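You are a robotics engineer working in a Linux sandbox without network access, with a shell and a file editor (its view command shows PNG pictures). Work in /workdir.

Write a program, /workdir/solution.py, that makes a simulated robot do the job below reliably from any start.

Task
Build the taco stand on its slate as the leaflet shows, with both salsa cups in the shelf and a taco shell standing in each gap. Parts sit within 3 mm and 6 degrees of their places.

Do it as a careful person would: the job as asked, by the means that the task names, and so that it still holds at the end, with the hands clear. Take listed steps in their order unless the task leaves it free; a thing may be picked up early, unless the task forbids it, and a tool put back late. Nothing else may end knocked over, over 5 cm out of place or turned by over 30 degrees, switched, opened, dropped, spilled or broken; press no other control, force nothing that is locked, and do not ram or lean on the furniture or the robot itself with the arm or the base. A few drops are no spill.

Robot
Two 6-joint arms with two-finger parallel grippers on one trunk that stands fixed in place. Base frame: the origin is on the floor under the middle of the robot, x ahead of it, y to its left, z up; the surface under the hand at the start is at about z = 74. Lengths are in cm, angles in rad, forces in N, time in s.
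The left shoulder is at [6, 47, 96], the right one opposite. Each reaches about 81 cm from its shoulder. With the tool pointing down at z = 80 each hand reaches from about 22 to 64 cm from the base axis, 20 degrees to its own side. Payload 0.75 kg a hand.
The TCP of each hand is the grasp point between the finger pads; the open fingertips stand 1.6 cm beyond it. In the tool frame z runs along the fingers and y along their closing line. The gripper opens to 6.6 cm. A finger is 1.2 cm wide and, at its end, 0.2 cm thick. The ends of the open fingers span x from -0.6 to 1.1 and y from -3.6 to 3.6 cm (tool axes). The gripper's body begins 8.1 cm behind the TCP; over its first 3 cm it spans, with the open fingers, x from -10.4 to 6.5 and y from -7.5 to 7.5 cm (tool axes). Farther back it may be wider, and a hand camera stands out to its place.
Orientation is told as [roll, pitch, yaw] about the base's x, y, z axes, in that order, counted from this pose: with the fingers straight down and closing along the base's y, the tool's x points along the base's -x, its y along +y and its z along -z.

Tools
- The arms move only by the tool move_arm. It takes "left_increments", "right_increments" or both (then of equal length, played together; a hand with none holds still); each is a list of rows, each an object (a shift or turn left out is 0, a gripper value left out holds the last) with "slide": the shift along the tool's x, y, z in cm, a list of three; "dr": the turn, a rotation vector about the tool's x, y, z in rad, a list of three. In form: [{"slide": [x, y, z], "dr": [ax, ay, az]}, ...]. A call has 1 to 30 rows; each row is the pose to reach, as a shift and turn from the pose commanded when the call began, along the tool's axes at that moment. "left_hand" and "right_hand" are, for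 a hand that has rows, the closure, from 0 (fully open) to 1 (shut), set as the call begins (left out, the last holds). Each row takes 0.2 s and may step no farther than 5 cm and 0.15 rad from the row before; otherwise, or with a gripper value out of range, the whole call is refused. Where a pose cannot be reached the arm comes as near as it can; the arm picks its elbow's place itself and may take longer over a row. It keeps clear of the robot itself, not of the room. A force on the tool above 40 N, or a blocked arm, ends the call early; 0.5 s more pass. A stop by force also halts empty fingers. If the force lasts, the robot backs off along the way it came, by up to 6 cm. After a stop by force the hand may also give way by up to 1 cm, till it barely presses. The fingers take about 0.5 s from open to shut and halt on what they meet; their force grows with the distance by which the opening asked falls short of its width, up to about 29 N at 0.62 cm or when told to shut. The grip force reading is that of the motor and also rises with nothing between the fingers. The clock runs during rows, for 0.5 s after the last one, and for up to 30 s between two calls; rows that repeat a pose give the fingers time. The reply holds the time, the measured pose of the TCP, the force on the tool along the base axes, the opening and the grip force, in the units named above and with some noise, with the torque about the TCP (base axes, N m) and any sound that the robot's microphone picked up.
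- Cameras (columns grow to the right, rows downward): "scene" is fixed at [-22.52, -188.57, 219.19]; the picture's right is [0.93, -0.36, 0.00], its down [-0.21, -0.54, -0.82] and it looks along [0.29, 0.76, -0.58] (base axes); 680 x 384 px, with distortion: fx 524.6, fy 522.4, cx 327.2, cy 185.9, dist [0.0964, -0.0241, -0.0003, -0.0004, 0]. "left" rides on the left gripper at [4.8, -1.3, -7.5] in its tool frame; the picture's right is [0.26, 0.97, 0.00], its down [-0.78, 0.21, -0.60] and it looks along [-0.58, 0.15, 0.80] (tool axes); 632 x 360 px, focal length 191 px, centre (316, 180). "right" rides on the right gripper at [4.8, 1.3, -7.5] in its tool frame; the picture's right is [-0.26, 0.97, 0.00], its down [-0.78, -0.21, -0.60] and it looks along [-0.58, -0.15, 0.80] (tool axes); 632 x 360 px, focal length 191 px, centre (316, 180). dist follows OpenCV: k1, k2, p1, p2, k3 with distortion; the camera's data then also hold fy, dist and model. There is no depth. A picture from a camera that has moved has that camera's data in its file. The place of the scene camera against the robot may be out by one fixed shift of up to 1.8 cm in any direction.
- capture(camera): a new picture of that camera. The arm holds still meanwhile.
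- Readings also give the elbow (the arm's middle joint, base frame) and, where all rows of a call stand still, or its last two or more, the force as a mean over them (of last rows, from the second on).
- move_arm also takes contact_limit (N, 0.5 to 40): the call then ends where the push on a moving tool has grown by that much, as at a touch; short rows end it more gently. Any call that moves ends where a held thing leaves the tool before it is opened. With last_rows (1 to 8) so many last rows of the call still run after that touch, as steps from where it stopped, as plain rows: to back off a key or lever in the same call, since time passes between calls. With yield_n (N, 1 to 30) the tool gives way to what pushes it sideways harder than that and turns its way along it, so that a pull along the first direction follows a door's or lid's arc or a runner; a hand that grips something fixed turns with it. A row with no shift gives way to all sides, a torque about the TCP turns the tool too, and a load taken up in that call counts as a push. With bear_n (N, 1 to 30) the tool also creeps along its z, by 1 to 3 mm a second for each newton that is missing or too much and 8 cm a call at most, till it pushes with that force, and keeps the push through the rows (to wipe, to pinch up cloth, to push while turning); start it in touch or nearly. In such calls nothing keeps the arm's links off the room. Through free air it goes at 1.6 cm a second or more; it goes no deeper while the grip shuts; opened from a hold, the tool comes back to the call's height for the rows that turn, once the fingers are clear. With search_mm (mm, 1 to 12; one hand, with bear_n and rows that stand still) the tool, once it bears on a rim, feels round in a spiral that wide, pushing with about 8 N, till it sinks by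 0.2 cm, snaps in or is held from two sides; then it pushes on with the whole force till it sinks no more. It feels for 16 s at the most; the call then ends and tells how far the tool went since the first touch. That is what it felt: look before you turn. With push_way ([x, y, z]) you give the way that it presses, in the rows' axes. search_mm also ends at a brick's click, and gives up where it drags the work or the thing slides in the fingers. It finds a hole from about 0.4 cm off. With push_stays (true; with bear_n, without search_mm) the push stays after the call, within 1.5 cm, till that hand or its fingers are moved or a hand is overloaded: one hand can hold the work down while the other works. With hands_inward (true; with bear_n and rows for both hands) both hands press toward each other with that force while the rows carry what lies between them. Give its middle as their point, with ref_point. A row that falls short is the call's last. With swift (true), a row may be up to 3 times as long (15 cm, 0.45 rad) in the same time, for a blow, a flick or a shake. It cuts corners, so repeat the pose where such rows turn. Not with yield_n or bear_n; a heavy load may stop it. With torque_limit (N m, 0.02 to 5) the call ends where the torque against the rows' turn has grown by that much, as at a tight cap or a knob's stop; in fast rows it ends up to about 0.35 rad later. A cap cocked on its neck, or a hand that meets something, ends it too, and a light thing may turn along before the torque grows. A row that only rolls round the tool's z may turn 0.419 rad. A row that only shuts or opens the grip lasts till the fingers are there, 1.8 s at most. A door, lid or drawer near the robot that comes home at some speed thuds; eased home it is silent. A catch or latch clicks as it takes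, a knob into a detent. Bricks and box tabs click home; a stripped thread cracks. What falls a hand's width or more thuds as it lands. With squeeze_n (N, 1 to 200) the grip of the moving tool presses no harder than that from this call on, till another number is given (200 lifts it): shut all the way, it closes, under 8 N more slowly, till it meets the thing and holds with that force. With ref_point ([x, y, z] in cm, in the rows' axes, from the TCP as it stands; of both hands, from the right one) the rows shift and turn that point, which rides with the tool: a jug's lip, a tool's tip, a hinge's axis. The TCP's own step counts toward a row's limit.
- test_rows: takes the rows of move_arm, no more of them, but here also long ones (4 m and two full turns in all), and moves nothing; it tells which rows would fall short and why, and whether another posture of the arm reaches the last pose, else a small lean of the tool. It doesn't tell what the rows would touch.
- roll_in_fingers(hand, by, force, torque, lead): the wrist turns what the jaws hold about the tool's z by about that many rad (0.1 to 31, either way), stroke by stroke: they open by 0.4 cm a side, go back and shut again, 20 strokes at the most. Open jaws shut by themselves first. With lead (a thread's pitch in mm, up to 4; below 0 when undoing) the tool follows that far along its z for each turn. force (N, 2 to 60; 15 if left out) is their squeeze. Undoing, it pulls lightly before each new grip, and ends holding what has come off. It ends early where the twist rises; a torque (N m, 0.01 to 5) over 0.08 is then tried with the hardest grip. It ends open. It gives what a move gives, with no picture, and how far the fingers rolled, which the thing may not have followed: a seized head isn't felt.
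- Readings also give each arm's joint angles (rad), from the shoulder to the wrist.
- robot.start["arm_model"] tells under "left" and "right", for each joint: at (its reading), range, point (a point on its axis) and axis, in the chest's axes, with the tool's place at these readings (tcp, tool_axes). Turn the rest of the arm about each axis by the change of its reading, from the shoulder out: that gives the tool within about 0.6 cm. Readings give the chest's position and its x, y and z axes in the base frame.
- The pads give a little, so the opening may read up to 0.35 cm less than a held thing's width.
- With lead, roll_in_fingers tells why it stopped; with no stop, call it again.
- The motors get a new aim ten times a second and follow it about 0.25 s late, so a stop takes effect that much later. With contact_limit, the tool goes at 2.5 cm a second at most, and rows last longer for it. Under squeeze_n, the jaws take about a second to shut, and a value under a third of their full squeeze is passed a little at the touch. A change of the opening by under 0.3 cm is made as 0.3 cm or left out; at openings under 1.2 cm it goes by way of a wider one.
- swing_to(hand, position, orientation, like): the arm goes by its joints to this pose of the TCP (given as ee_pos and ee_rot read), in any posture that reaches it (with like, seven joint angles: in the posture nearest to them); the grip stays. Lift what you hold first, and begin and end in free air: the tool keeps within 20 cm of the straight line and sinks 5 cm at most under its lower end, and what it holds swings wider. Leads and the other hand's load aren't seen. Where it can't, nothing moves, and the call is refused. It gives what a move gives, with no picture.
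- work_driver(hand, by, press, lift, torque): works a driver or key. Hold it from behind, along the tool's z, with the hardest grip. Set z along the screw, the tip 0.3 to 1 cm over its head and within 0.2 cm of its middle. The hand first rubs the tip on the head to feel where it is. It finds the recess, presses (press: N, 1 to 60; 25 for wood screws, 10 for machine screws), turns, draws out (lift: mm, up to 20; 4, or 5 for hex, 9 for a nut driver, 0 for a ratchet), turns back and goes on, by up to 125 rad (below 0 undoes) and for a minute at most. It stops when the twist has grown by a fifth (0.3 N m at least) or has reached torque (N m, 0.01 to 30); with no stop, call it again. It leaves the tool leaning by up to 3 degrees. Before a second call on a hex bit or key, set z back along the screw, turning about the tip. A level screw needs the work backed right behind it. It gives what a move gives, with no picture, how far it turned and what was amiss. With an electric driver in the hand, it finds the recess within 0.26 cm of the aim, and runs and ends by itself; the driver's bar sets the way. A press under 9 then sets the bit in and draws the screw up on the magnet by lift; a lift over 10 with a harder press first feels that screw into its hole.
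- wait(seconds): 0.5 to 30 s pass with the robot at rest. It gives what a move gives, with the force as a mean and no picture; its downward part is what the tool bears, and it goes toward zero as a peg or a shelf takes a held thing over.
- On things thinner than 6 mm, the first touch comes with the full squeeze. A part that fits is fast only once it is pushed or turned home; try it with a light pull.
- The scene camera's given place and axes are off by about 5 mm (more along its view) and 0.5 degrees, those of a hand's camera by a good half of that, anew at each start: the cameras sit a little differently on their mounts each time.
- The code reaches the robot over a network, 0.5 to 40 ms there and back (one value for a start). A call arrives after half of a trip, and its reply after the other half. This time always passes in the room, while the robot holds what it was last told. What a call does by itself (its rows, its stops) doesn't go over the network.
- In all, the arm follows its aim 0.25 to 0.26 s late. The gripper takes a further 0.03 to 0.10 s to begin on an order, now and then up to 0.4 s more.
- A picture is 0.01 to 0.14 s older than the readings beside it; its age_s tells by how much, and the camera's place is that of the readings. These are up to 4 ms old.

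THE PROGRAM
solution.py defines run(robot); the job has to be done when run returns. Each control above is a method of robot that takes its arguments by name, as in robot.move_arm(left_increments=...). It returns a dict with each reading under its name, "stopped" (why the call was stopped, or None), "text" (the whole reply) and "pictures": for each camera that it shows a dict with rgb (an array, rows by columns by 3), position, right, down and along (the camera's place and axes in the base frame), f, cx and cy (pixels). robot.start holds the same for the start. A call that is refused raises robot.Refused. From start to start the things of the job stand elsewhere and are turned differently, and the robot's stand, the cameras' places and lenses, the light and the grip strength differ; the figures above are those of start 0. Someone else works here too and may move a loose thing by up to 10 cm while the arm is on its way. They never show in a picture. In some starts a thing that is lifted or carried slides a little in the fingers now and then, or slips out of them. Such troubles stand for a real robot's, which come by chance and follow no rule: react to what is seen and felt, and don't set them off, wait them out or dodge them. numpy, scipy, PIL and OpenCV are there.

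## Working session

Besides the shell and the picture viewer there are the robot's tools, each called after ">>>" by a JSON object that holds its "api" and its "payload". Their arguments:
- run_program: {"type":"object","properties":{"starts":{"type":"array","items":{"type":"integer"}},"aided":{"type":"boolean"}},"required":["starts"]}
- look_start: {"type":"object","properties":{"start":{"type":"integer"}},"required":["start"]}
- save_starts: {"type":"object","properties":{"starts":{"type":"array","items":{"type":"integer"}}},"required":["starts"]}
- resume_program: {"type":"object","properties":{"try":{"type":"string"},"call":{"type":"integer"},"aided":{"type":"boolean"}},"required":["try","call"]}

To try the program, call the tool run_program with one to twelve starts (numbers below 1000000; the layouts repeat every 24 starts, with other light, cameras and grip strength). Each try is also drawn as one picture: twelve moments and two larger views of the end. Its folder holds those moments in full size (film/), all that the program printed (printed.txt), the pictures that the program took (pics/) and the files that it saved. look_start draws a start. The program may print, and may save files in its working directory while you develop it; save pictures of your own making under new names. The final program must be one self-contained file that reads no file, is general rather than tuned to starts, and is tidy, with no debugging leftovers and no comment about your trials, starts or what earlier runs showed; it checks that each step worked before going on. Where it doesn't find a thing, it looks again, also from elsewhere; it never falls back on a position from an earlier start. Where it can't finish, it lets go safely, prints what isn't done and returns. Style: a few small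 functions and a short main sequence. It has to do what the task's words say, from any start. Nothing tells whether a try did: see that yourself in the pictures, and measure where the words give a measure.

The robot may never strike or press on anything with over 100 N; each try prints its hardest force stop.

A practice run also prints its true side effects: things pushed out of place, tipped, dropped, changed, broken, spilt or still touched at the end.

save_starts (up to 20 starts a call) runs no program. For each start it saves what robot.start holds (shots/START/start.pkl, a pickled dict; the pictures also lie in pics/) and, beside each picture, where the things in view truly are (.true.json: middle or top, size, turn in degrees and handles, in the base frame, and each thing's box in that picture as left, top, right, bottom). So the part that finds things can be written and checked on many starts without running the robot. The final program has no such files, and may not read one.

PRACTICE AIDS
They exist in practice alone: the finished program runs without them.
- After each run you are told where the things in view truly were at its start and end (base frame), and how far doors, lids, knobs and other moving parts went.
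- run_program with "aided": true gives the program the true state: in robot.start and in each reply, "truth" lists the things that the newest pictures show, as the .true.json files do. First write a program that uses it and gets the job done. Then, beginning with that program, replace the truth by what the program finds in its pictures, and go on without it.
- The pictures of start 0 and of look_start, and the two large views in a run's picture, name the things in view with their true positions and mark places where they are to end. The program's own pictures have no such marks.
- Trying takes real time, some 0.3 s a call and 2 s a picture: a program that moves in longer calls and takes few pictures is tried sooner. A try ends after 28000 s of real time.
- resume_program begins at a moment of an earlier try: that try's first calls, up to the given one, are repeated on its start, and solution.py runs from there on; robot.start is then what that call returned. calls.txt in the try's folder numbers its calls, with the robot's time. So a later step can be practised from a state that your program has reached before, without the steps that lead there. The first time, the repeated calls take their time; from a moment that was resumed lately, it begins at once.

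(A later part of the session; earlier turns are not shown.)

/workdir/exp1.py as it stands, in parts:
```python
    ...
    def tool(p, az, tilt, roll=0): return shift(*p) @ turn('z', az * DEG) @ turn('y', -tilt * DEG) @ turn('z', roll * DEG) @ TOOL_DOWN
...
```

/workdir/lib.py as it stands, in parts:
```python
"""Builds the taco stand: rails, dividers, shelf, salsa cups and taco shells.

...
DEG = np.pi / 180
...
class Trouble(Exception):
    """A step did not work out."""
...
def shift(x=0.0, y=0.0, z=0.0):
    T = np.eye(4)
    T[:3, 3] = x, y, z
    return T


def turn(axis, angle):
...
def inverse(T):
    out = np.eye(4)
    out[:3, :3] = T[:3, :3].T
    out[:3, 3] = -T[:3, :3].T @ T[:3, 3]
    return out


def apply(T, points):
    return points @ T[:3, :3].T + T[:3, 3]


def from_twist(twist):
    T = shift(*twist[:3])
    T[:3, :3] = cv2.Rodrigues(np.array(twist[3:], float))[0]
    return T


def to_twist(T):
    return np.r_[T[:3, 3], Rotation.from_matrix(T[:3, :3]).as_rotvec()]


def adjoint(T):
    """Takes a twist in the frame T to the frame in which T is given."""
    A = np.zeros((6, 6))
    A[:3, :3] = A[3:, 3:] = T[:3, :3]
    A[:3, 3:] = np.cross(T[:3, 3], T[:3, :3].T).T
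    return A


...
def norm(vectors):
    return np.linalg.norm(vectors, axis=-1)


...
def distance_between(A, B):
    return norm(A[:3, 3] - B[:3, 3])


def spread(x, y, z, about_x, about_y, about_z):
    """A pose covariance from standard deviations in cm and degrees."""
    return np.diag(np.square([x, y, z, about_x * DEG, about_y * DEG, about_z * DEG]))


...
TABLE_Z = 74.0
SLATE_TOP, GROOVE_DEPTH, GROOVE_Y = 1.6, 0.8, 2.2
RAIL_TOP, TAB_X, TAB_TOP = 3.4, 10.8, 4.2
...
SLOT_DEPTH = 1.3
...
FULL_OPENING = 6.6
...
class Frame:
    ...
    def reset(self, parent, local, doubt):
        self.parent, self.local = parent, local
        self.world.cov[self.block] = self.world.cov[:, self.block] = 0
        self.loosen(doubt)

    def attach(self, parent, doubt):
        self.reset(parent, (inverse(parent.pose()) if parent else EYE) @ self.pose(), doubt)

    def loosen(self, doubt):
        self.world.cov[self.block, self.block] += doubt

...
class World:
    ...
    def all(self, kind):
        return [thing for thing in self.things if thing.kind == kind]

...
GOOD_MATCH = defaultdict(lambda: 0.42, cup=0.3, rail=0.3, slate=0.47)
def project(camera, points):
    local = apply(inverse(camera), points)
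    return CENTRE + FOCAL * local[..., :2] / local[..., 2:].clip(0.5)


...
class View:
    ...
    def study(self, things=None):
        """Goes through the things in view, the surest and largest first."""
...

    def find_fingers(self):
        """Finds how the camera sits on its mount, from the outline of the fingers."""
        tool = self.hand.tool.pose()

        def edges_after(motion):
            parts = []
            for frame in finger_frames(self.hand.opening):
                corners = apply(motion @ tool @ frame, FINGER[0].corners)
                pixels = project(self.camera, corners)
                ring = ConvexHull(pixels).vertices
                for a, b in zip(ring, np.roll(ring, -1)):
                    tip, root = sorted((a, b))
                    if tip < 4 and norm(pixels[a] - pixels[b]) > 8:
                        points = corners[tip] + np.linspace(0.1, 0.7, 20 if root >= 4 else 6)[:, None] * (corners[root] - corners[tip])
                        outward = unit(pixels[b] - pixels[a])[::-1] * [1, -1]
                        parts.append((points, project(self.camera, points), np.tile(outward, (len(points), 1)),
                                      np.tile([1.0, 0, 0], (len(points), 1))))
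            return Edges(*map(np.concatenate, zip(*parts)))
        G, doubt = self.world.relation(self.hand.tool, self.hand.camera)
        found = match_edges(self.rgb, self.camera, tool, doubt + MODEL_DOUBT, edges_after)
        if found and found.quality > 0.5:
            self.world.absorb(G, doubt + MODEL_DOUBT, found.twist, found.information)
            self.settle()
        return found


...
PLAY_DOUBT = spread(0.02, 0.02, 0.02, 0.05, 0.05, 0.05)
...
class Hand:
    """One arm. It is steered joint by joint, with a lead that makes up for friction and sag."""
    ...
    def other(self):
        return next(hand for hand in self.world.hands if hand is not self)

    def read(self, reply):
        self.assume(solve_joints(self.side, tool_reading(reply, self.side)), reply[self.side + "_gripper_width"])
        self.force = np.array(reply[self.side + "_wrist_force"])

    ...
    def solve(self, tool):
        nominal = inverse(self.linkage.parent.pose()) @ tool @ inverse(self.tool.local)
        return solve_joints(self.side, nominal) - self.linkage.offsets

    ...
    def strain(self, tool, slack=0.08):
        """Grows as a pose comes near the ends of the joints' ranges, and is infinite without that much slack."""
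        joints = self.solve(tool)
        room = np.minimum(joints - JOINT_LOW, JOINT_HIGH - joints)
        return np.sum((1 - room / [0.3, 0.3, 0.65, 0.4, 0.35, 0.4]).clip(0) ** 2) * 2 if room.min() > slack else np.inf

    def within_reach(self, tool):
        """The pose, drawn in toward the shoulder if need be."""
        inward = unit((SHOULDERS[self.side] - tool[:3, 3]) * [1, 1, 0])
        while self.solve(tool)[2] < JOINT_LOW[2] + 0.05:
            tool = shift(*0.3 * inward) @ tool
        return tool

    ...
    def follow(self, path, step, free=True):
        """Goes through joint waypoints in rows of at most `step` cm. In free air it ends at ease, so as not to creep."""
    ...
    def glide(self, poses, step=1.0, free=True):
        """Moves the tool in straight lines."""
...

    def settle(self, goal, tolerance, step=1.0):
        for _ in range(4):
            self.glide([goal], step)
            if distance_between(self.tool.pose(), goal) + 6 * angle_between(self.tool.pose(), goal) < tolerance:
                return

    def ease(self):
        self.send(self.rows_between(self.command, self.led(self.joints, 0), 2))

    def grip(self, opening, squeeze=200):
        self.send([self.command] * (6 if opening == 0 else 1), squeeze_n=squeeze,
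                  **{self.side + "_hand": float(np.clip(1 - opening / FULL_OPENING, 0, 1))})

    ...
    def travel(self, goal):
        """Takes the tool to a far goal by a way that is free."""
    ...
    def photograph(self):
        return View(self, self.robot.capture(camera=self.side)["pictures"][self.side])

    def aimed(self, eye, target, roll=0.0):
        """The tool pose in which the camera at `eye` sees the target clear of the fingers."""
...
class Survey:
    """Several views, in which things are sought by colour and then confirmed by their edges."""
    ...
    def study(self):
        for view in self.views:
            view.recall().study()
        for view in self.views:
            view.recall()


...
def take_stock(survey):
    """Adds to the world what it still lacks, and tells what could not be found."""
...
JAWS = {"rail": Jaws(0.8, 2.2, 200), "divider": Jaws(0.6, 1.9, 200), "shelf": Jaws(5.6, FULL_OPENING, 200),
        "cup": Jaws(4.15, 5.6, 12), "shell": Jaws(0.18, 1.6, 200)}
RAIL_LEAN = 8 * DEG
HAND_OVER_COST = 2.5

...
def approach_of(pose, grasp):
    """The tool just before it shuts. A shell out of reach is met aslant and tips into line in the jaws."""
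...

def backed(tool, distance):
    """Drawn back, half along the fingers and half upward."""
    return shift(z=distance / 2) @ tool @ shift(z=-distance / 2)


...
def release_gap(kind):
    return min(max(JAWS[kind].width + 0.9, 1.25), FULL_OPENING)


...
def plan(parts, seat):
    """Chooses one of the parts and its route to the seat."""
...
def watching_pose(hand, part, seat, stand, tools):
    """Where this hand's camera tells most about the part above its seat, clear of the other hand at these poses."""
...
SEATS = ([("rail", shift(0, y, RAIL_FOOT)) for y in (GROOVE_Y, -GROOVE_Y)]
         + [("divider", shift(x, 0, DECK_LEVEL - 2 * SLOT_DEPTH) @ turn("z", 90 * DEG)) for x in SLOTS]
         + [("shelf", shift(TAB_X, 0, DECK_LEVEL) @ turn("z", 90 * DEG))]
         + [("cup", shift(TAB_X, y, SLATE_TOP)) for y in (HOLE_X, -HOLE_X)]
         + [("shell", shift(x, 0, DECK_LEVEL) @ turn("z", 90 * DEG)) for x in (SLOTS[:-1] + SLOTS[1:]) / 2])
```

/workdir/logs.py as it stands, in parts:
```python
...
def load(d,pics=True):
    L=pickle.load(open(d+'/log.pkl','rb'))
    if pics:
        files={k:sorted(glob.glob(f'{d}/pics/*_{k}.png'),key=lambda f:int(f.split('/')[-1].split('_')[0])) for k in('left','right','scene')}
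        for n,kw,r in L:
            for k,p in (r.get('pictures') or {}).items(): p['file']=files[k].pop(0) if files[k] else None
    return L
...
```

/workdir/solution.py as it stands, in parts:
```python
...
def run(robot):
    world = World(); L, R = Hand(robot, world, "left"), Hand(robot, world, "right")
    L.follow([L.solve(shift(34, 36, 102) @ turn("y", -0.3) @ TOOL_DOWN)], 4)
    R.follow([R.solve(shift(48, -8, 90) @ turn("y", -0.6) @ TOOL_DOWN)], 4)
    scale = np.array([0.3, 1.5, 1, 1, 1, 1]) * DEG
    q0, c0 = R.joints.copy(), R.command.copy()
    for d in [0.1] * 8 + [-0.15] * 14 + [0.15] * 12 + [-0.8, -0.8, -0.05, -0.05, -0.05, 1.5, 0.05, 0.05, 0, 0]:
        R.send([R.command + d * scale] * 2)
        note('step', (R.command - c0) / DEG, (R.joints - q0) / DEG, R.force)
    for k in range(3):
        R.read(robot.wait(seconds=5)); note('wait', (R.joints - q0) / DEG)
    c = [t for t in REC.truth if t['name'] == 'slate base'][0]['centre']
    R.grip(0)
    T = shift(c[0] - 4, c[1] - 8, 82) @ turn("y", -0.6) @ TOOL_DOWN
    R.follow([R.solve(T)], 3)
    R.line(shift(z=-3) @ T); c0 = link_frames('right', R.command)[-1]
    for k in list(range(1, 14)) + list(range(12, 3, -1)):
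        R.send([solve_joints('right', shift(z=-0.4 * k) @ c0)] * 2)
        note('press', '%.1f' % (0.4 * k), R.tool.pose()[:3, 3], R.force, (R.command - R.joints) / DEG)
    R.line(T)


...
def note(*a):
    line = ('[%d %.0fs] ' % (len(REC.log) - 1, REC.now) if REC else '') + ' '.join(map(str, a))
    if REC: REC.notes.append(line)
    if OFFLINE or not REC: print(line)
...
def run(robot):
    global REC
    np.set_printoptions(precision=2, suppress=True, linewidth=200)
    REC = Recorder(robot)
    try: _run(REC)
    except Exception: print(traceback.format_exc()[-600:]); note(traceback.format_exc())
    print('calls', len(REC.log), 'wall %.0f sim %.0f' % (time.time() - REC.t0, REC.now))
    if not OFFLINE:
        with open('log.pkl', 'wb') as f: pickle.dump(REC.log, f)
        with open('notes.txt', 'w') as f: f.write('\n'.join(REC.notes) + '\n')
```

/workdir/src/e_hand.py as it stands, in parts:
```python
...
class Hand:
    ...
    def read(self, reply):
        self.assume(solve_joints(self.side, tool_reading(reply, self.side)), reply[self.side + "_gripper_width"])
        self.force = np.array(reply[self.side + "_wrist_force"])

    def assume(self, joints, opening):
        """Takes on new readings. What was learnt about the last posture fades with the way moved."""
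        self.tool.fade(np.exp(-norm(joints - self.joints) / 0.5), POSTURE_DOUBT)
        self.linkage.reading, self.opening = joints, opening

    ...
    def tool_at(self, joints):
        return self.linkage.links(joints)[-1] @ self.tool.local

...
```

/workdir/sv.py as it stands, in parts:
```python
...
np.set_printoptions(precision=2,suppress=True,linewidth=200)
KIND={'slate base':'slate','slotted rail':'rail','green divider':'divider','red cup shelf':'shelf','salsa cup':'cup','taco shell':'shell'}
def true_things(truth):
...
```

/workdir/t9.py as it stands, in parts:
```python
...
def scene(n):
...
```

```bash
cd /workdir && python - <<'EOF'
s=open('src/e_hand.py').read()
s=s.replace('''    def settle(self, goal''','''    def nudged(self, joints, points, offset):
        """Joints that shift these points by a small offset without the shoulder's lift, which sticks the most."""
        motions = self.linkage.motions()[:, [0, 2, 3, 4, 5]]
        J = np.concatenate([adjoint(shift(*-point))[:3] @ motions for point in points])
        return joints + np.insert(np.linalg.solve(J.T @ J + 2 * np.eye(5), J.T @ np.tile(offset, len(points))), 1, 0)

    def settle(self, goal''')
open('src/e_hand.py','w').write(s)
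s=open('src/g_plan.py').read()
s=s.replace('''def backed(tool, distance):
    """Drawn back, half along the fingers and half upward."""
    return shift(z=distance / 2) @ tool @ shift(z=-distance / 2)''','''def backed(tool, distance, upward=0.5):
    """Drawn back, partly upward and for the rest along the fingers."""
    return shift(z=upward * distance) @ tool @ shift(z=(upward - 1) * distance)''')
s=s.replace("RAIL_LEAN = 8 * DEG\n","")
open('src/g_plan.py','w').write(s)
s=open('src/d_vision.py').read()
s=s.replace('''    def find_fingers(self):''','''    def shows(self, thing):
        found = self.matches.get(thing)
        return bool(found and found.quality > GOOD_MATCH[thing.kind])

    def find_fingers(self):''')
open('src/d_vision.py','w').write(s)
EOF
cat > src/i_skills.py <<'EOF'


# ---------------------------------------------------------------- looking

SURVEY = {"left": [((38, 8, 104), (50, 4)), ((34, 4, 108), (27, 4)), ((34, 26, 108), (26, 26)),
                   ((38, 26, 107), (42, 26)), ((44, 28, 107), (56, 28))],
          "right": [((38, -12, 105), (50, -8)), ((34, -14, 108), (27, -14)), ((34, -46, 108), (26, -46)),
                    ((40, -44, 107), (42, -44)), ((48, -52, 107), (57, -52)), ((47, -26, 107), (59, -26))]}
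GRIP_DOUBT = spread(0.15, 0.03, 0.15, 0.5, 2, 0.5)
SLIP_DOUBT = spread(0.25, 0.02, 0.25, 0.3, 3, 0.3)
NUDGE_DOUBT = spread(0.25, 0.25, 0.02, 0.3, 0.3, 2)


def tour(world, offset):
    """Pictures of the whole table."""
    views = []
    for hand in world.hands:
        for eye, target in SURVEY[hand.side]:
            hand.travel(hand.within_reach(hand.aimed(np.add(eye, offset), (*target, TABLE_Z))))
            views.append(hand.photograph())
            views[-1].find_fingers()
        hand.travel(hand.home)
    return views


def look(hands, things):
    views = [hand.photograph() for hand in hands]
    for view in views:
        view.hand.tool.loosen(PLAY_DOUBT)
        view.settle()
        view.study(things)
    note('look', *(f"| {v.hand.side[0]} " + ' '.join(f'{t.kind[:3]}{m.quality:.2f}/{m.count}' for t, m in v.matches.items() if m) for v in views))  # dev
    dev_views(views)  # dev
    return views


def in_jaws(part, doubt):
    """A doubt about the part's place in the jaws, told in the part's frame."""
    A = adjoint(inverse(part.local))
    return A @ doubt @ A.T


def watch_load(hand, hands, things, slip=1.0):
    """Measures anew how the part sits in the jaws."""
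    for scale in (slip, 12):
        hand.load.loosen(scale * in_jaws(hand.load, SLIP_DOUBT))
        if any(view.shows(hand.load) for view in look(hands, things + [hand.load])):
            return
    raise Trouble(f"the {hand.load.kind} is not seen in the {hand.side} hand")


def neighbours(part):
    return [thing for thing in part.world.things if thing.kind != "leaflet" and thing is not part
            and distance_between(thing.pose(), part.pose()) < 10 + thing.shape.radius]


# ---------------------------------------------------------------- handling

def shut_on(hand, part, grasp):
    """Shuts the jaws, which centre the part between them."""
    jaws = JAWS[part.kind]
    off = to_twist(inverse(approach_of(part.pose(), grasp)) @ hand.tool.pose())
    hand.grip(0, jaws.squeeze)
    note('shut', part.kind, hand.side, 'off', off[:3], off[3:] / DEG, 'width', hand.opening, 'F', hand.force)  # dev
    if not -0.45 < hand.opening - jaws.width < 0.3:
        raise Trouble(f"the jaws did not shut on the {part.kind}")
    part.reset(hand.tool, inverse(grasp.pose @ from_twist(off * [1, 0, 1, 0, 1, 0])), np.zeros((6, 6)))
    part.loosen(in_jaws(part, GRIP_DOUBT))
    hand.load = part


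def pick_up(hold):
    hand, part = hold.hand, hold.part
    hand.other.travel(hand.other.home)
    hand.travel(hand.within_reach(backed(approach_of(part.pose(), hold.grasp), 8)))
    part.loosen(NUDGE_DOUBT)
    for distance in (4, 0):
        if not look([hand], neighbours(part) + [part])[0].shows(part):
            raise Trouble(f"the {part.kind} is not where it was")
        if distance:
            hand.grip(JAWS[part.kind].gap)
        hand.settle(backed(approach_of(part.pose(), hold.grasp), distance), 0.25)
    shut_on(hand, part, hold.grasp)
    hand.glide([shift(z=3) @ hand.tool.pose()], 0.7)
    watch_load(hand, [hand], [])


def hand_over(giver, hold, meeting):
    taker, part = hold.hand, giver.load
    giver.travel(meeting @ inverse(part.local))
    taker.travel(part.pose() @ hold.grasp.pose @ shift(z=-8))
    watch_load(giver, [giver, taker], [])
    taker.grip(JAWS[part.kind].gap)
    taker.settle(part.pose() @ hold.grasp.pose @ shift(z=-4), 0.25)
    watch_load(giver, [giver, taker], [], 0.05)
    taker.settle(part.pose() @ hold.grasp.pose, 0.2)
    shut_on(taker, part, hold.grasp)
    giver.load = None
    giver.grip(JAWS[part.kind].gap)
    giver.glide([giver.tool.pose() @ shift(z=-6)])
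    watch_load(taker, [taker, giver], [])
    giver.travel(giver.home)
    giver.grip(FULL_OPENING)


# ---------------------------------------------------------------- setting a part in

HOVER = {"rail": 1.3, "divider": 3.1, "shelf": 1.3, "cup": 4.0, "shell": 0.8}
ENTRY = {"rail": GROOVE_DEPTH, "divider": SLOT_DEPTH, "shelf": TAB_TOP - RAIL_TOP, "cup": 0.3, "shell": 0.3}
SWEEPS = {"rail": [(0, 1, 0)], "shelf": [(1, 0, 0)]}


class Fitting:
    """Brings a held part into its seat on the slate."""

    def __init__(self, hand, slate, seat):
        self.hand, self.part, self.slate, self.seat = hand, hand.load, slate, seat
        self.stand = [slate] + [thing for thing in slate.world.things if thing.parent is slate]
        self.feet = self.part.shape.corners[::2] * [0.5 if self.part.kind != "rail" else 1, 1, 0]
        self.eyes = [hand]

    def tool_for(self, height):
        return self.slate.pose() @ self.seat @ shift(z=height) @ inverse(self.part.local)

    def offset(self):
        return inverse(self.slate.pose() @ self.seat) @ self.part.pose()

    def heights(self):
        return apply(self.offset(), self.feet)[:, 2]

    def watch(self, slip):
        watch_load(self.hand, self.eyes, self.stand, slip)
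        note('  off', self.offset()[:3, 3], to_twist(self.offset())[3:] / DEG, dev_true(self))  # dev

    def arrive(self):
        hover, watcher = HOVER[self.part.kind], self.hand.other
        self.hand.travel(self.hand.within_reach(self.tool_for(hover + 3)))
        tools = [self.tool_for(hover), self.tool_for(hover + 3), self.tool_for(0), backed(self.tool_for(0), 6)]
        pose = watching_pose(watcher, self.part, self.slate.pose() @ self.seat, self.stand, tools)
        if pose is not None:
            watcher.travel(pose)
            self.eyes = [watcher, self.hand]
        self.watch(1)

    def line_up(self):
        for _ in range(3):
            self.hand.glide([self.tool_for(HOVER[self.part.kind])], 0.6)
            self.watch(0.03)
            if norm((apply(self.offset(), self.feet) - self.feet)[:, :2]).max() < 0.22:
                return

    def press(self, height, width):
        """Bears down toward this height and sweeps from side to side, so that the part finds its way."""
        pose, joints = self.slate.pose() @ self.seat, self.hand.solve(self.tool_for(height))
        path = [joints]
        for way in SWEEPS.get(self.part.kind, [(1, 0, 0), (0, 1, 0)]) if width else []:
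            path += [self.hand.nudged(joints, apply(pose, self.feet), pose[:3, :3] @ way * side) for side in (width, -width, 0)]
        self.hand.follow(path, 0.1 if width else 0.25, free=False)
        note('  press %.2f w %.2f' % (height, width), self.offset()[:3, 3], to_twist(self.offset())[3:] / DEG, 'F', self.hand.force)  # dev

    def press_home(self):
        self.press(ENTRY[self.part.kind] - 0.35, 0)
        stalls, height = int(self.heights().mean() > ENTRY[self.part.kind] - 0.17), self.heights().mean()
        while height > (0.22 if stalls else 0.06) and stalls < 4:
            self.press(max(height - (0.45 if stalls else 0.6), -0.2), 0.06 + 0.08 * stalls if stalls else 0)
            stalls, height = stalls + 1 if height - self.heights().mean() < 0.25 else 0, self.heights().mean()
        self.hand.ease()

    def is_home(self):
        twist = to_twist(self.offset())
        return norm(twist[:2]) < 0.22 and self.heights().max() < 0.3 and norm(twist[3:5]) < 4 * DEG

    def let_go(self):
        self.hand.load = None
        self.part.attach(self.slate, spread(0.12, 0.12, 0.15, 1.5, 1, 1))
        self.slate.loosen(spread(0.05, 0.05, 0, 0, 0, 0.15))
        self.hand.grip(release_gap(self.part.kind))
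        self.hand.glide([backed(self.hand.tool.pose(), 4)], 0.8)

    def fit(self):
        self.arrive()
        for _ in range(4):
            self.line_up()
            self.press_home()
            self.watch(0.3)
            if self.is_home():
                break
        else:
            raise Trouble(f"the {self.part.kind} does not go in")
        self.let_go()
        views = look(self.eyes, self.stand + [self.part])
        note('DONE', self.part.kind, self.offset()[:3, 3], to_twist(self.offset())[3:] / DEG, dev_true(self))  # dev
        if not (any(view.shows(self.part) for view in views) and self.is_home()):
            raise Trouble(f"the {self.part.kind} does not sit right")


def install(world, kind, seat):
    slate = world.all("slate")[0]
    pick, place, meeting = plan([part for part in world.all(kind) if part.parent is not slate], slate.pose() @ seat)
    seat = inverse(slate.pose()) @ place.pose
    note('PLAN', kind, pick.hand.side, '%.1f' % pick.cost, place.hand.side, '%.1f' % place.cost, pick.part.pose()[:3, 3], 'tilt', [int(np.degrees(np.arccos(-h.grasp.pose[2, 2]))) for h in (pick, place)])  # dev
    pick_up(pick)
    if meeting is not None:
        hand_over(pick.hand, place, meeting)
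    Fitting(place.hand, slate, seat).fit()
    place.hand.travel(place.hand.home)
    place.hand.grip(FULL_OPENING)
EOF
cat > src/z_main.py <<'EOF'


def run(robot):
    world = World()
    hands = [Hand(robot, world, side) for side in ("left", "right")]
    hands[1].travel(hands[1].home)
    views = []
    for offset in ((0, 0, 0), (3, -5, -2)):
        views += tour(world, offset)
        missing = take_stock(Survey(views))
        for hand in hands:
            hand.read(REC.last)  # dev
        note('missing', missing, dev_check(world))  # dev
        if not missing:
            break
    for kind, seat in SEATS[:LIMIT]:
        install(world, kind, seat)
EOF
cat > devlog.py <<'EOF'


# ================= development wrapper (not part of the final program)
import pickle, time, traceback
LIMIT = 14
class Recorder:
    def __init__(s, robot):
        s.robot, s.Refused, s.log, s.t0, s.notes, s.views = robot, robot.Refused, [], time.time(), [], []
        s.start = s.last = robot.start; s.truth = robot.start.get('truth'); s.log.append(('start', {}, s.pack(robot.start))); s.now = 0; s.shots = 0; s.fresh = []
    def pack(s, r):
        r = dict(r)
        if r.get('pictures'):
            r['pictures'] = {k: {**p, 'rgb': None} for k, p in r['pictures'].items()}
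        return r
    def __getattr__(s, name):
        def call(**kw):
            r = getattr(s.robot, name)(**kw); s.log.append((name, kw, s.pack(r)))
            if r.get('truth'): s.truth = r['truth']
            s.now = r.get('time_s', s.now)
            if name != 'capture': s.last = r; s.fresh = []
            else: s.fresh = s.fresh + (r.get('truth') or [])
            if r.get('stopped'): note('STOPPED', r['stopped'])
            if 'sound' in r.get('text', ''): note('SOUND', [l for l in r['text'].split('\n') if 'sound' in l])
            return r
        return call
REC = None
OFFLINE = False
KIND = {'slate base': 'slate', 'slotted rail': 'rail', 'green divider': 'divider', 'red cup shelf': 'shelf', 'salsa cup': 'cup', 'taco shell': 'shell'}
def note(*a):
    line = ('[%d %.0fs] ' % (len(REC.log) - 1, REC.now) if REC else '') + ' '.join(' '.join(map(str, a)).split(' '))
    line = line.replace('  ', ' ').replace('  ', ' ').replace('[ ', '[')
    if REC: REC.notes.append(line)
    if OFFLINE or not REC: print(line)
def dev_views(views):
    for k, v in enumerate(views):
        REC.views.append((len(REC.log) - len(views) + k, v.camera, [(t.kind, t.pose(), v.matches[t] and v.matches[t].quality) for t in v.matches], [(h.tool.pose(), h.opening) for h in v.world.hands]))
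def dev_true(f):
    S = [t for t in REC.fresh if t['name'] == 'slate base']; P = [t for t in REC.fresh if KIND.get(t['name']) == f.part.kind]
    if not S or not P: return ''
    T = shift(*S[0]['centre'][:2], 74) @ turn('z', S[0]['yaw'] * DEG); T = T @ turn('z', np.pi * (T[1, 0] > 0)) @ f.seat
    mid = apply(f.offset(), f.part.shape.middle)
    t = min(P, key=lambda t: norm(apply(inverse(T), np.array(t['centre'])) - mid)); p = apply(inverse(T), np.array(t['centre']))
    return 'TRUE %s err %s tilt %s' % (p - f.part.shape.middle, mid - p, t['tilt'])
def dev_check(world):
    T = {(t['name'], tuple(t['centre'])) for n, kw, r in REC.log for t in r.get('truth') or []}; out = []
    for t in world.things:
        c = [norm(apply(t.pose(), t.shape.middle) - p) for n, p in T if KIND.get(n) == t.kind]
        if c: out.append((round(float(min(c)), 1), t.kind))
    return max(out, default='')
_run = run
def run(robot):
    global REC
    np.set_printoptions(precision=2, suppress=True, linewidth=200)
    REC = Recorder(robot)
    try: _run(REC)
    except Exception: print(traceback.format_exc().strip().split('\n')[-1][:200]); note(traceback.format_exc())
    print('calls', len(REC.log), 'wall %.0f sim %.0f' % (time.time() - REC.t0, REC.now), 'done', sum('DONE' in n for n in REC.notes))
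    if not OFFLINE:
        with open('log.pkl', 'wb') as f: pickle.dump(REC.log, f)
        with open('views.pkl', 'wb') as f: pickle.dump(REC.views, f)
        with open('notes.txt', 'w') as f: f.write('\n'.join(REC.notes) + '\n')
EOF
cat > dev.sh <<'EOF'
#!/bin/bash
# development build
cd /workdir; cat src/[a-y]_*.py > lib.py; echo -e "\ndef note(*a): pass\ndef dev_views(v): pass\ndef dev_true(f): return ''" >> lib.py
cat src/[a-z]_*.py devlog.py > solution.py; python -m py_compile solution.py
EOF
chmod +x dev.sh; ./dev.sh; grep -n "recall" src/*.py | head -20; python - <<'EOF'
import sys; sys.path.insert(0,'/workdir')
from t9 import *
w,H,slate=scene(0)
for h in H:
    for eye,t in SURVEY[h.side]:
        T=h.aimed(eye,(*t,74)); print(h.side,eye,'%.1f'%h.strain(T),T[:3,3],T[:3,2],h.solve(T), project(T@h.camera.local,np.array([*t,74.])))
EOF
```

```text
src/d_vision.py:155:        self.recall()
src/d_vision.py:157:    def recall(self):
src/f_find.py:37:        self.maps = [colour_maps(view.recall()) for view in views]
src/f_find.py:103:            view.recall().study()
src/f_find.py:105:            view.recall()
left (38, 8, 104) 0.0 [44.66  6.38 98.27] [ 0.26 -0.1  -0.96] [-0.86  0.56  1.03  0.13  1.29 -0.43] [315.5   69.11]
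left (34, 4, 108) inf [36.43  4.   99.4 ] [-0.31  0.   -0.95] [-0.86  1.    0.2  -0.29  2.14 -0.74] [315.5   69.11]
left (34, 26, 108) 0.0 [36.18 26.   99.34] [-0.34  0.   -0.94] [-0.52  0.24  1.51 -0.17  1.69 -0.25] [315.5   69.11]
left (38, 26, 107) 0.0 [43.03 26.   99.62] [ 0.  0. -1.] [-0.52  0.24  1.48  0.    1.43 -0.26] [315.5   69.11]
left (44, 28, 107) 0.0 [ 50.57  28.   100.95] [ 0.23  0.   -0.97] [-0.44  0.29  1.37  0.1   1.27 -0.21] [315.5   69.11]
right (38, -12, 105) 0.0 [ 44.6  -10.41  99.2 ] [ 0.25  0.1  -0.96] [ 0.8   0.45  1.2  -0.12  1.25  0.38] [315.5   69.11]
right (34, -14, 108) 0.0 [ 36.43 -14.    99.4 ] [-0.31  0.   -0.95] [0.73 0.49 1.12 0.22 1.76 0.49] [315.5   69.11]
right (34, -46, 108) 0.0 [ 36.18 -46.    99.34] [-0.34  0.   -0.94] [ 0.03  0.07  1.75  0.01  1.67 -0.23] [315.5   69.11]
right (40, -44, 107) 0.0 [ 44.58 -44.    99.33] [-0.06  0.   -1.  ] [ 0.08  0.15  1.61  0.    1.44 -0.18] [315.5   69.11]
right (48, -52, 107) 0.0 [ 54.05 -52.   100.43] [ 0.15  0.   -0.99] [-0.11  0.33  1.31  0.02  1.35 -0.37] [315.5   69.11]
right (47, -26, 107) 0.0 [ 53.57 -26.   100.95] [ 0.23  0.   -0.97] [ 0.45  0.43  1.16 -0.1   1.35  0.21] [315.5   69.11]
```

```bash
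cd /workdir && python - <<'EOF'
s=open('src/i_skills.py').read()
s=s.replace("((34, 4, 108), (27, 4))","((31, 10, 106), (27, 8))")
open('src/i_skills.py','w').write(s)
s=open('src/e_hand.py').read()
s=s.replace('''        self.force = np.array(''','''        self.reply = reply
        self.force = np.array(''')
open('src/e_hand.py','w').write(s)
s=open('src/z_main.py').read()
s=s.replace("hand.read(REC.last)  # dev","hand.read(hand.reply)")
open('src/z_main.py','w').write(s)
EOF
./dev.sh; python - <<'EOF'
import sys; sys.path.insert(0,'/workdir')
from t9 import *
w,H,slate=scene(0)
h=H[0]; T=h.aimed((31,10,106),(27,8,74)); print(h.strain(T),h.solve(T))
# exercise the planning code paths offline
import time; t=time.time()
a,b,m=plan(w.all('rail'),slate.pose()@SEATS[0][1]); h=a.hand; p=a.part
p.reset(h.tool,inverse(a.grasp.pose),np.zeros((6,6))); h.load=p
f=Fitting(h,slate,SEATS[0][1]); tools=[f.tool_for(1.3),f.tool_for(4.3),f.tool_for(0),backed(f.tool_for(0),6)]
P=watching_pose(h.other,p,slate.pose()@f.seat,f.stand,tools); print(P,time.time()-t, f.feet)
q=h.solve(f.tool_for(0)); h.assume(q,.8); q2=h.nudged(q,apply(p.pose(),f.feet),np.array([.2,0,0])); print((q2-q)/DEG, apply(h.tool_at(q2)@p.local,f.feet)-apply(p.pose(),f.feet))
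EOF
```

```text
0.0 [-0.86  0.52  1.11 -0.2   1.64 -0.34]
[[-0.23  0.94  0.25 47.35]
 [ 0.52  0.34 -0.79  7.62]
 [-0.82 -0.05 -0.56 87.78]
 [ 0.    0.    0.    1.  ]] 0.3541882038116455 [[-14.   -0.4  -0. ]
 [-14.    0.4  -0. ]
 [ 14.   -0.4  -0. ]
 [ 14.    0.4  -0. ]]
[ 0.08  0.    0.   -0.58 -0.44  0.23] [[ 0.2   0.   -0.  ]
 [ 0.2   0.    0.01]
 [ 0.2   0.   -0.  ]
 [ 0.2   0.    0.01]]
```

>>> {"api": "run_program", "payload": {"starts": [48,53,55], "aided": true}}

```text
start 48: the program ran to its end; ended at 493 s after 274 calls; force stops 0; side effects: none; picture: runs/010_start48/film.png
truly, at the start (base frame, cm): slate base middle [48.6, -4.7, 74.8], turned 76.0 degrees; slotted rail middle [27.8, -11.5, 76.7], turned -91.0 degrees; slotted rail middle [32.0, -11.5, 76.7], turned -91.0 degrees; green divider middle [60.9, 33.8, 78.0], turned -19.0 degrees; green divider middle [59.6, 30.2, 78.0], turned -19.0 degrees; green divider middle [58.4, 26.6, 78.0], turned -19.0 degrees; green divider middle [57.1, 23.0, 78.0], turned -19.0 degrees; green divider middle [55.9, 19.4, 78.0], turned -19.0 degrees; red cup shelf middle [26.5, 20.4, 75.6], turned 9.0 degrees; salsa cup middle [26.9, -34.2, 76.5], turned -31.0 degrees; salsa cup middle [34.7, -34.8, 76.5], turned -85.0 degrees; taco shell middle [49.3, -27.2, 77.1], turned -82.0 degrees; taco shell middle [56.3, -53.8, 77.1], turned -54.0 degrees; taco shell middle [45.3, -38.4, 77.1], turned 83.0 degrees; taco shell middle [40.2, -56.5, 77.1], turned 24.0 degrees; rail rack middle [29.9, -11.5, 74.8], turned -1.0 degrees
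truly, at the end (base frame, cm): slate base middle [48.6, -4.7, 74.8], turned 76.0 degrees; slotted rail middle [46.6, -4.1, 76.9], turned -104.0 degrees; slotted rail middle [50.8, -5.1, 76.9], turned -104.0 degrees; green divider middle [51.7, 7.8, 79.0], turned -14.0 degrees; green divider middle [50.6, 3.3, 79.0], turned -14.0 degrees; green divider middle [35.4, 12.6, 74.3], turned -71.0 degrees; green divider middle [48.5, -5.6, 79.0], turned -14.0 degrees; green divider middle [49.5, -1.1, 79.0], turned -14.0 degrees; red cup shelf middle [26.5, 20.4, 75.6], turned 9.0 degrees; salsa cup middle [26.9, -34.2, 76.5], turned -31.0 degrees; salsa cup middle [34.7, -34.8, 76.5], turned -85.0 degrees; taco shell middle [49.3, -27.2, 77.1], turned -82.0 degrees; taco shell middle [56.3, -53.8, 77.1], turned -54.0 degrees; taco shell middle [45.3, -38.4, 77.1], turned 83.0 degrees; taco shell middle [40.2, -56.5, 77.1], turned 24.0 degrees; rail rack middle [29.9, -11.6, 74.8], turned -1.0 degrees
<run_path>.Trouble: the left arm was stopped: stopped in row 22 (left hand): the held thing left the tool; the commanded pose is now the measured one
calls 275 wall 697 sim 493 done 6

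start 53: the program ran to its end; ended at 622 s after 336 calls; force stops 0; side effects: taco divider1 is still touched; picture: runs/010_start53/film.png
truly, at the start (base frame, cm): slate base middle [44.6, -1.3, 74.8], turned -90.0 degrees; slotted rail middle [25.5, 2.2, 76.7], turned -93.0 degrees; slotted rail middle [29.7, 2.0, 76.7], turned -93.0 degrees; green divider middle [50.0, 37.5, 78.0], turned -7.0 degrees; green divider middle [49.5, 33.7, 78.0], turned -7.0 degrees; green divider middle [49.0, 29.9, 78.0], turned -7.0 degrees; green divider middle [48.5, 26.2, 78.0], turned -7.0 degrees; green divider middle [48.0, 22.4, 78.0], turned -7.0 degrees; red cup shelf middle [26.5, 28.9, 75.6], turned 3.0 degrees; salsa cup middle [47.9, -47.0, 76.5], turned 92.0 degrees; salsa cup middle [34.0, -26.9, 76.5], turned 10.0 degrees; taco shell middle [62.0, -45.3, 77.1], turned -174.0 degrees; taco shell middle [50.3, -26.6, 77.1], turned 103.0 degrees; taco shell middle [29.6, -42.1, 77.1], turned 175.0 degrees; taco shell middle [38.4, -41.6, 77.1], turned 180.0 degrees; rail rack middle [27.6, 2.1, 74.8], turned -3.0 degrees
truly, at the end (base frame, cm): slate base middle [44.6, -1.3, 74.8], turned -90.0 degrees; slotted rail middle [42.4, -1.2, 76.9], turned -90.0 degrees; slotted rail middle [46.9, -1.2, 76.9], turned -90.0 degrees; green divider middle [44.7, 11.6, 79.0], turned 180.0 degrees; green divider middle [44.7, -6.2, 80.3], turned -180.0 degrees; green divider middle [44.7, 7.0, 79.0], turned 0.0 degrees; green divider middle [44.7, -2.2, 79.0], turned 0.0 degrees; green divider middle [44.7, 2.4, 79.0], turned 0.0 degrees; salsa cup middle [47.9, -47.0, 76.5], turned 92.0 degrees; salsa cup middle [34.0, -26.9, 76.5],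 turned 10.0 degrees; taco shell middle [62.0, -45.3, 77.1], turned -174.0 degrees; taco shell middle [50.3, -26.6, 77.1], turned 103.0 degrees; taco shell middle [29.6, -42.1, 77.1], turned 175.0 degrees; taco shell middle [38.4, -41.6, 77.1], turned 180.0 degrees; rail rack middle [27.7, 2.1, 74.8], turned -2.0 degrees; leaflet middle [69.8, 7.5, 87.3], turned -80.0 degrees
<run_path>.Trouble: the divider does not go in
calls 337 wall 963 sim 622 done 6

start 55: the program ran to its end; ended at 114 s after 64 calls; force stops 0; side effects: taco rail0 is still touched; picture: runs/010_start55/film.png
truly, at the start (base frame, cm): slate base middle [50.1, -3.0, 74.8], turned -89.0 degrees; slotted rail middle [28.2, -9.0, 76.7], turned -87.0 degrees; slotted rail middle [32.4, -8.8, 76.7], turned -87.0 degrees; green divider middle [46.7, 32.8, 78.0], turned 0.0 degrees; green divider middle [46.7, 29.0, 78.0], turned 0.0 degrees; green divider middle [46.7, 25.2, 78.0], turned 0.0 degrees; green divider middle [46.7, 21.4, 78.0], turned 0.0 degrees; green divider middle [46.7, 17.6, 78.0], turned 0.0 degrees; red cup shelf middle [26.9, 21.4, 75.6], turned -24.0 degrees; salsa cup middle [29.0, -30.6, 76.5], turned 131.0 degrees; salsa cup middle [29.1, -39.2, 76.5], turned -92.0 degrees; taco shell middle [46.0, -24.5, 77.1], turned -83.0 degrees; taco shell middle [63.4, -33.5, 77.1], turned 162.0 degrees; taco shell middle [65.2, -54.1, 77.1], turned -83.0 degrees; taco shell middle [46.3, -37.0, 77.1], turned -60.0 degrees; rail rack middle [30.3, -8.9, 74.8], turned 3.0 degrees
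truly, at the end (base frame, cm): slate base middle [50.1, -3.0, 74.8], turned -89.0 degrees; slotted rail middle [28.4, -9.1, 79.7], turned -87.0 degrees; slotted rail middle [52.3, -2.9, 76.9], turned -89.0 degrees; green divider middle [46.7, 32.8, 78.0], turned 0.0 degrees; green divider middle [46.7, 29.0, 78.0], turned 0.0 degrees; green divider middle [46.7, 25.2, 78.0], turned 0.0 degrees; green divider middle [46.7, 21.4, 78.0], turned 0.0 degrees; green divider middle [46.7, 17.6, 78.0], turned 0.0 degrees; red cup shelf middle [26.9, 21.4, 75.6], turned -24.0 degrees; salsa cup middle [29.0, -30.6, 76.5], turned 131.0 degrees; salsa cup middle [29.1, -39.2, 76.5], turned -92.0 degrees; taco shell middle [46.0, -24.5, 77.1], turned -83.0 degrees; taco shell middle [63.4, -33.5, 77.1], turned 162.0 degrees; taco shell middle [65.2, -54.1, 77.1], turned -83.0 degrees; taco shell middle [46.3, -37.0, 77.1], turned -60.0 degrees; rail rack middle [30.4, -8.9, 74.8], turned 3.0 degrees
<run_path>.Trouble: the rail is not seen in the right hand
calls 65 wall 135 sim 114 done 1
```

```bash
cd /workdir && ls && wc -l src/*.py devlog.py && cat dev.sh && ls runs | tail -20
```

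```text
__pycache__
armlib.py
ba14.pkl
build.sh
cams14.pkl
col.py
deck.py
dev.sh
devlog.py
errm.py
exp1.py
exp2.py
fake.py
fing.py
fing2.py
fit1.py
fit2.py
kin.py
lag.py
lib.py
logs.py
mk.sh
mont.py
pics
runs
shots
show.py
solution.py
src
start0
sv.py
t1.py
t2.py
t3.py
t4.py
t5.py
t6.py
t7.py
t8.py
t9.py
tmp
tour.py
tour14.pkl
truth.py
vis0.py
  201 src/a_geometry.py
  162 src/b_models.py
  101 src/c_world.py
  224 src/d_vision.py
  201 src/e_hand.py
  153 src/f_find.py
  161 src/g_plan.py
   11 src/h_seats.py
  207 src/i_skills.py
   17 src/z_main.py
   61 devlog.py
 1499 total
#!/bin/bash
# development build
cd /workdir; cat src/[a-y]_*.py > lib.py; echo -e "\ndef note(*a): pass\ndef dev_views(v): pass\ndef dev_true(f): return ''" >> lib.py
cat src/[a-z]_*.py devlog.py > solution.py; python -m py_compile solution.py
007_start28
007_start29
007_start30
007_start31
007_start32
007_start33
007_start34
007_start35
008_start37
008_start40
008_start42
008_start43
008_start46
008_start47
009_start48
009_start52
009_start55
010_start48
010_start53
010_start55
```

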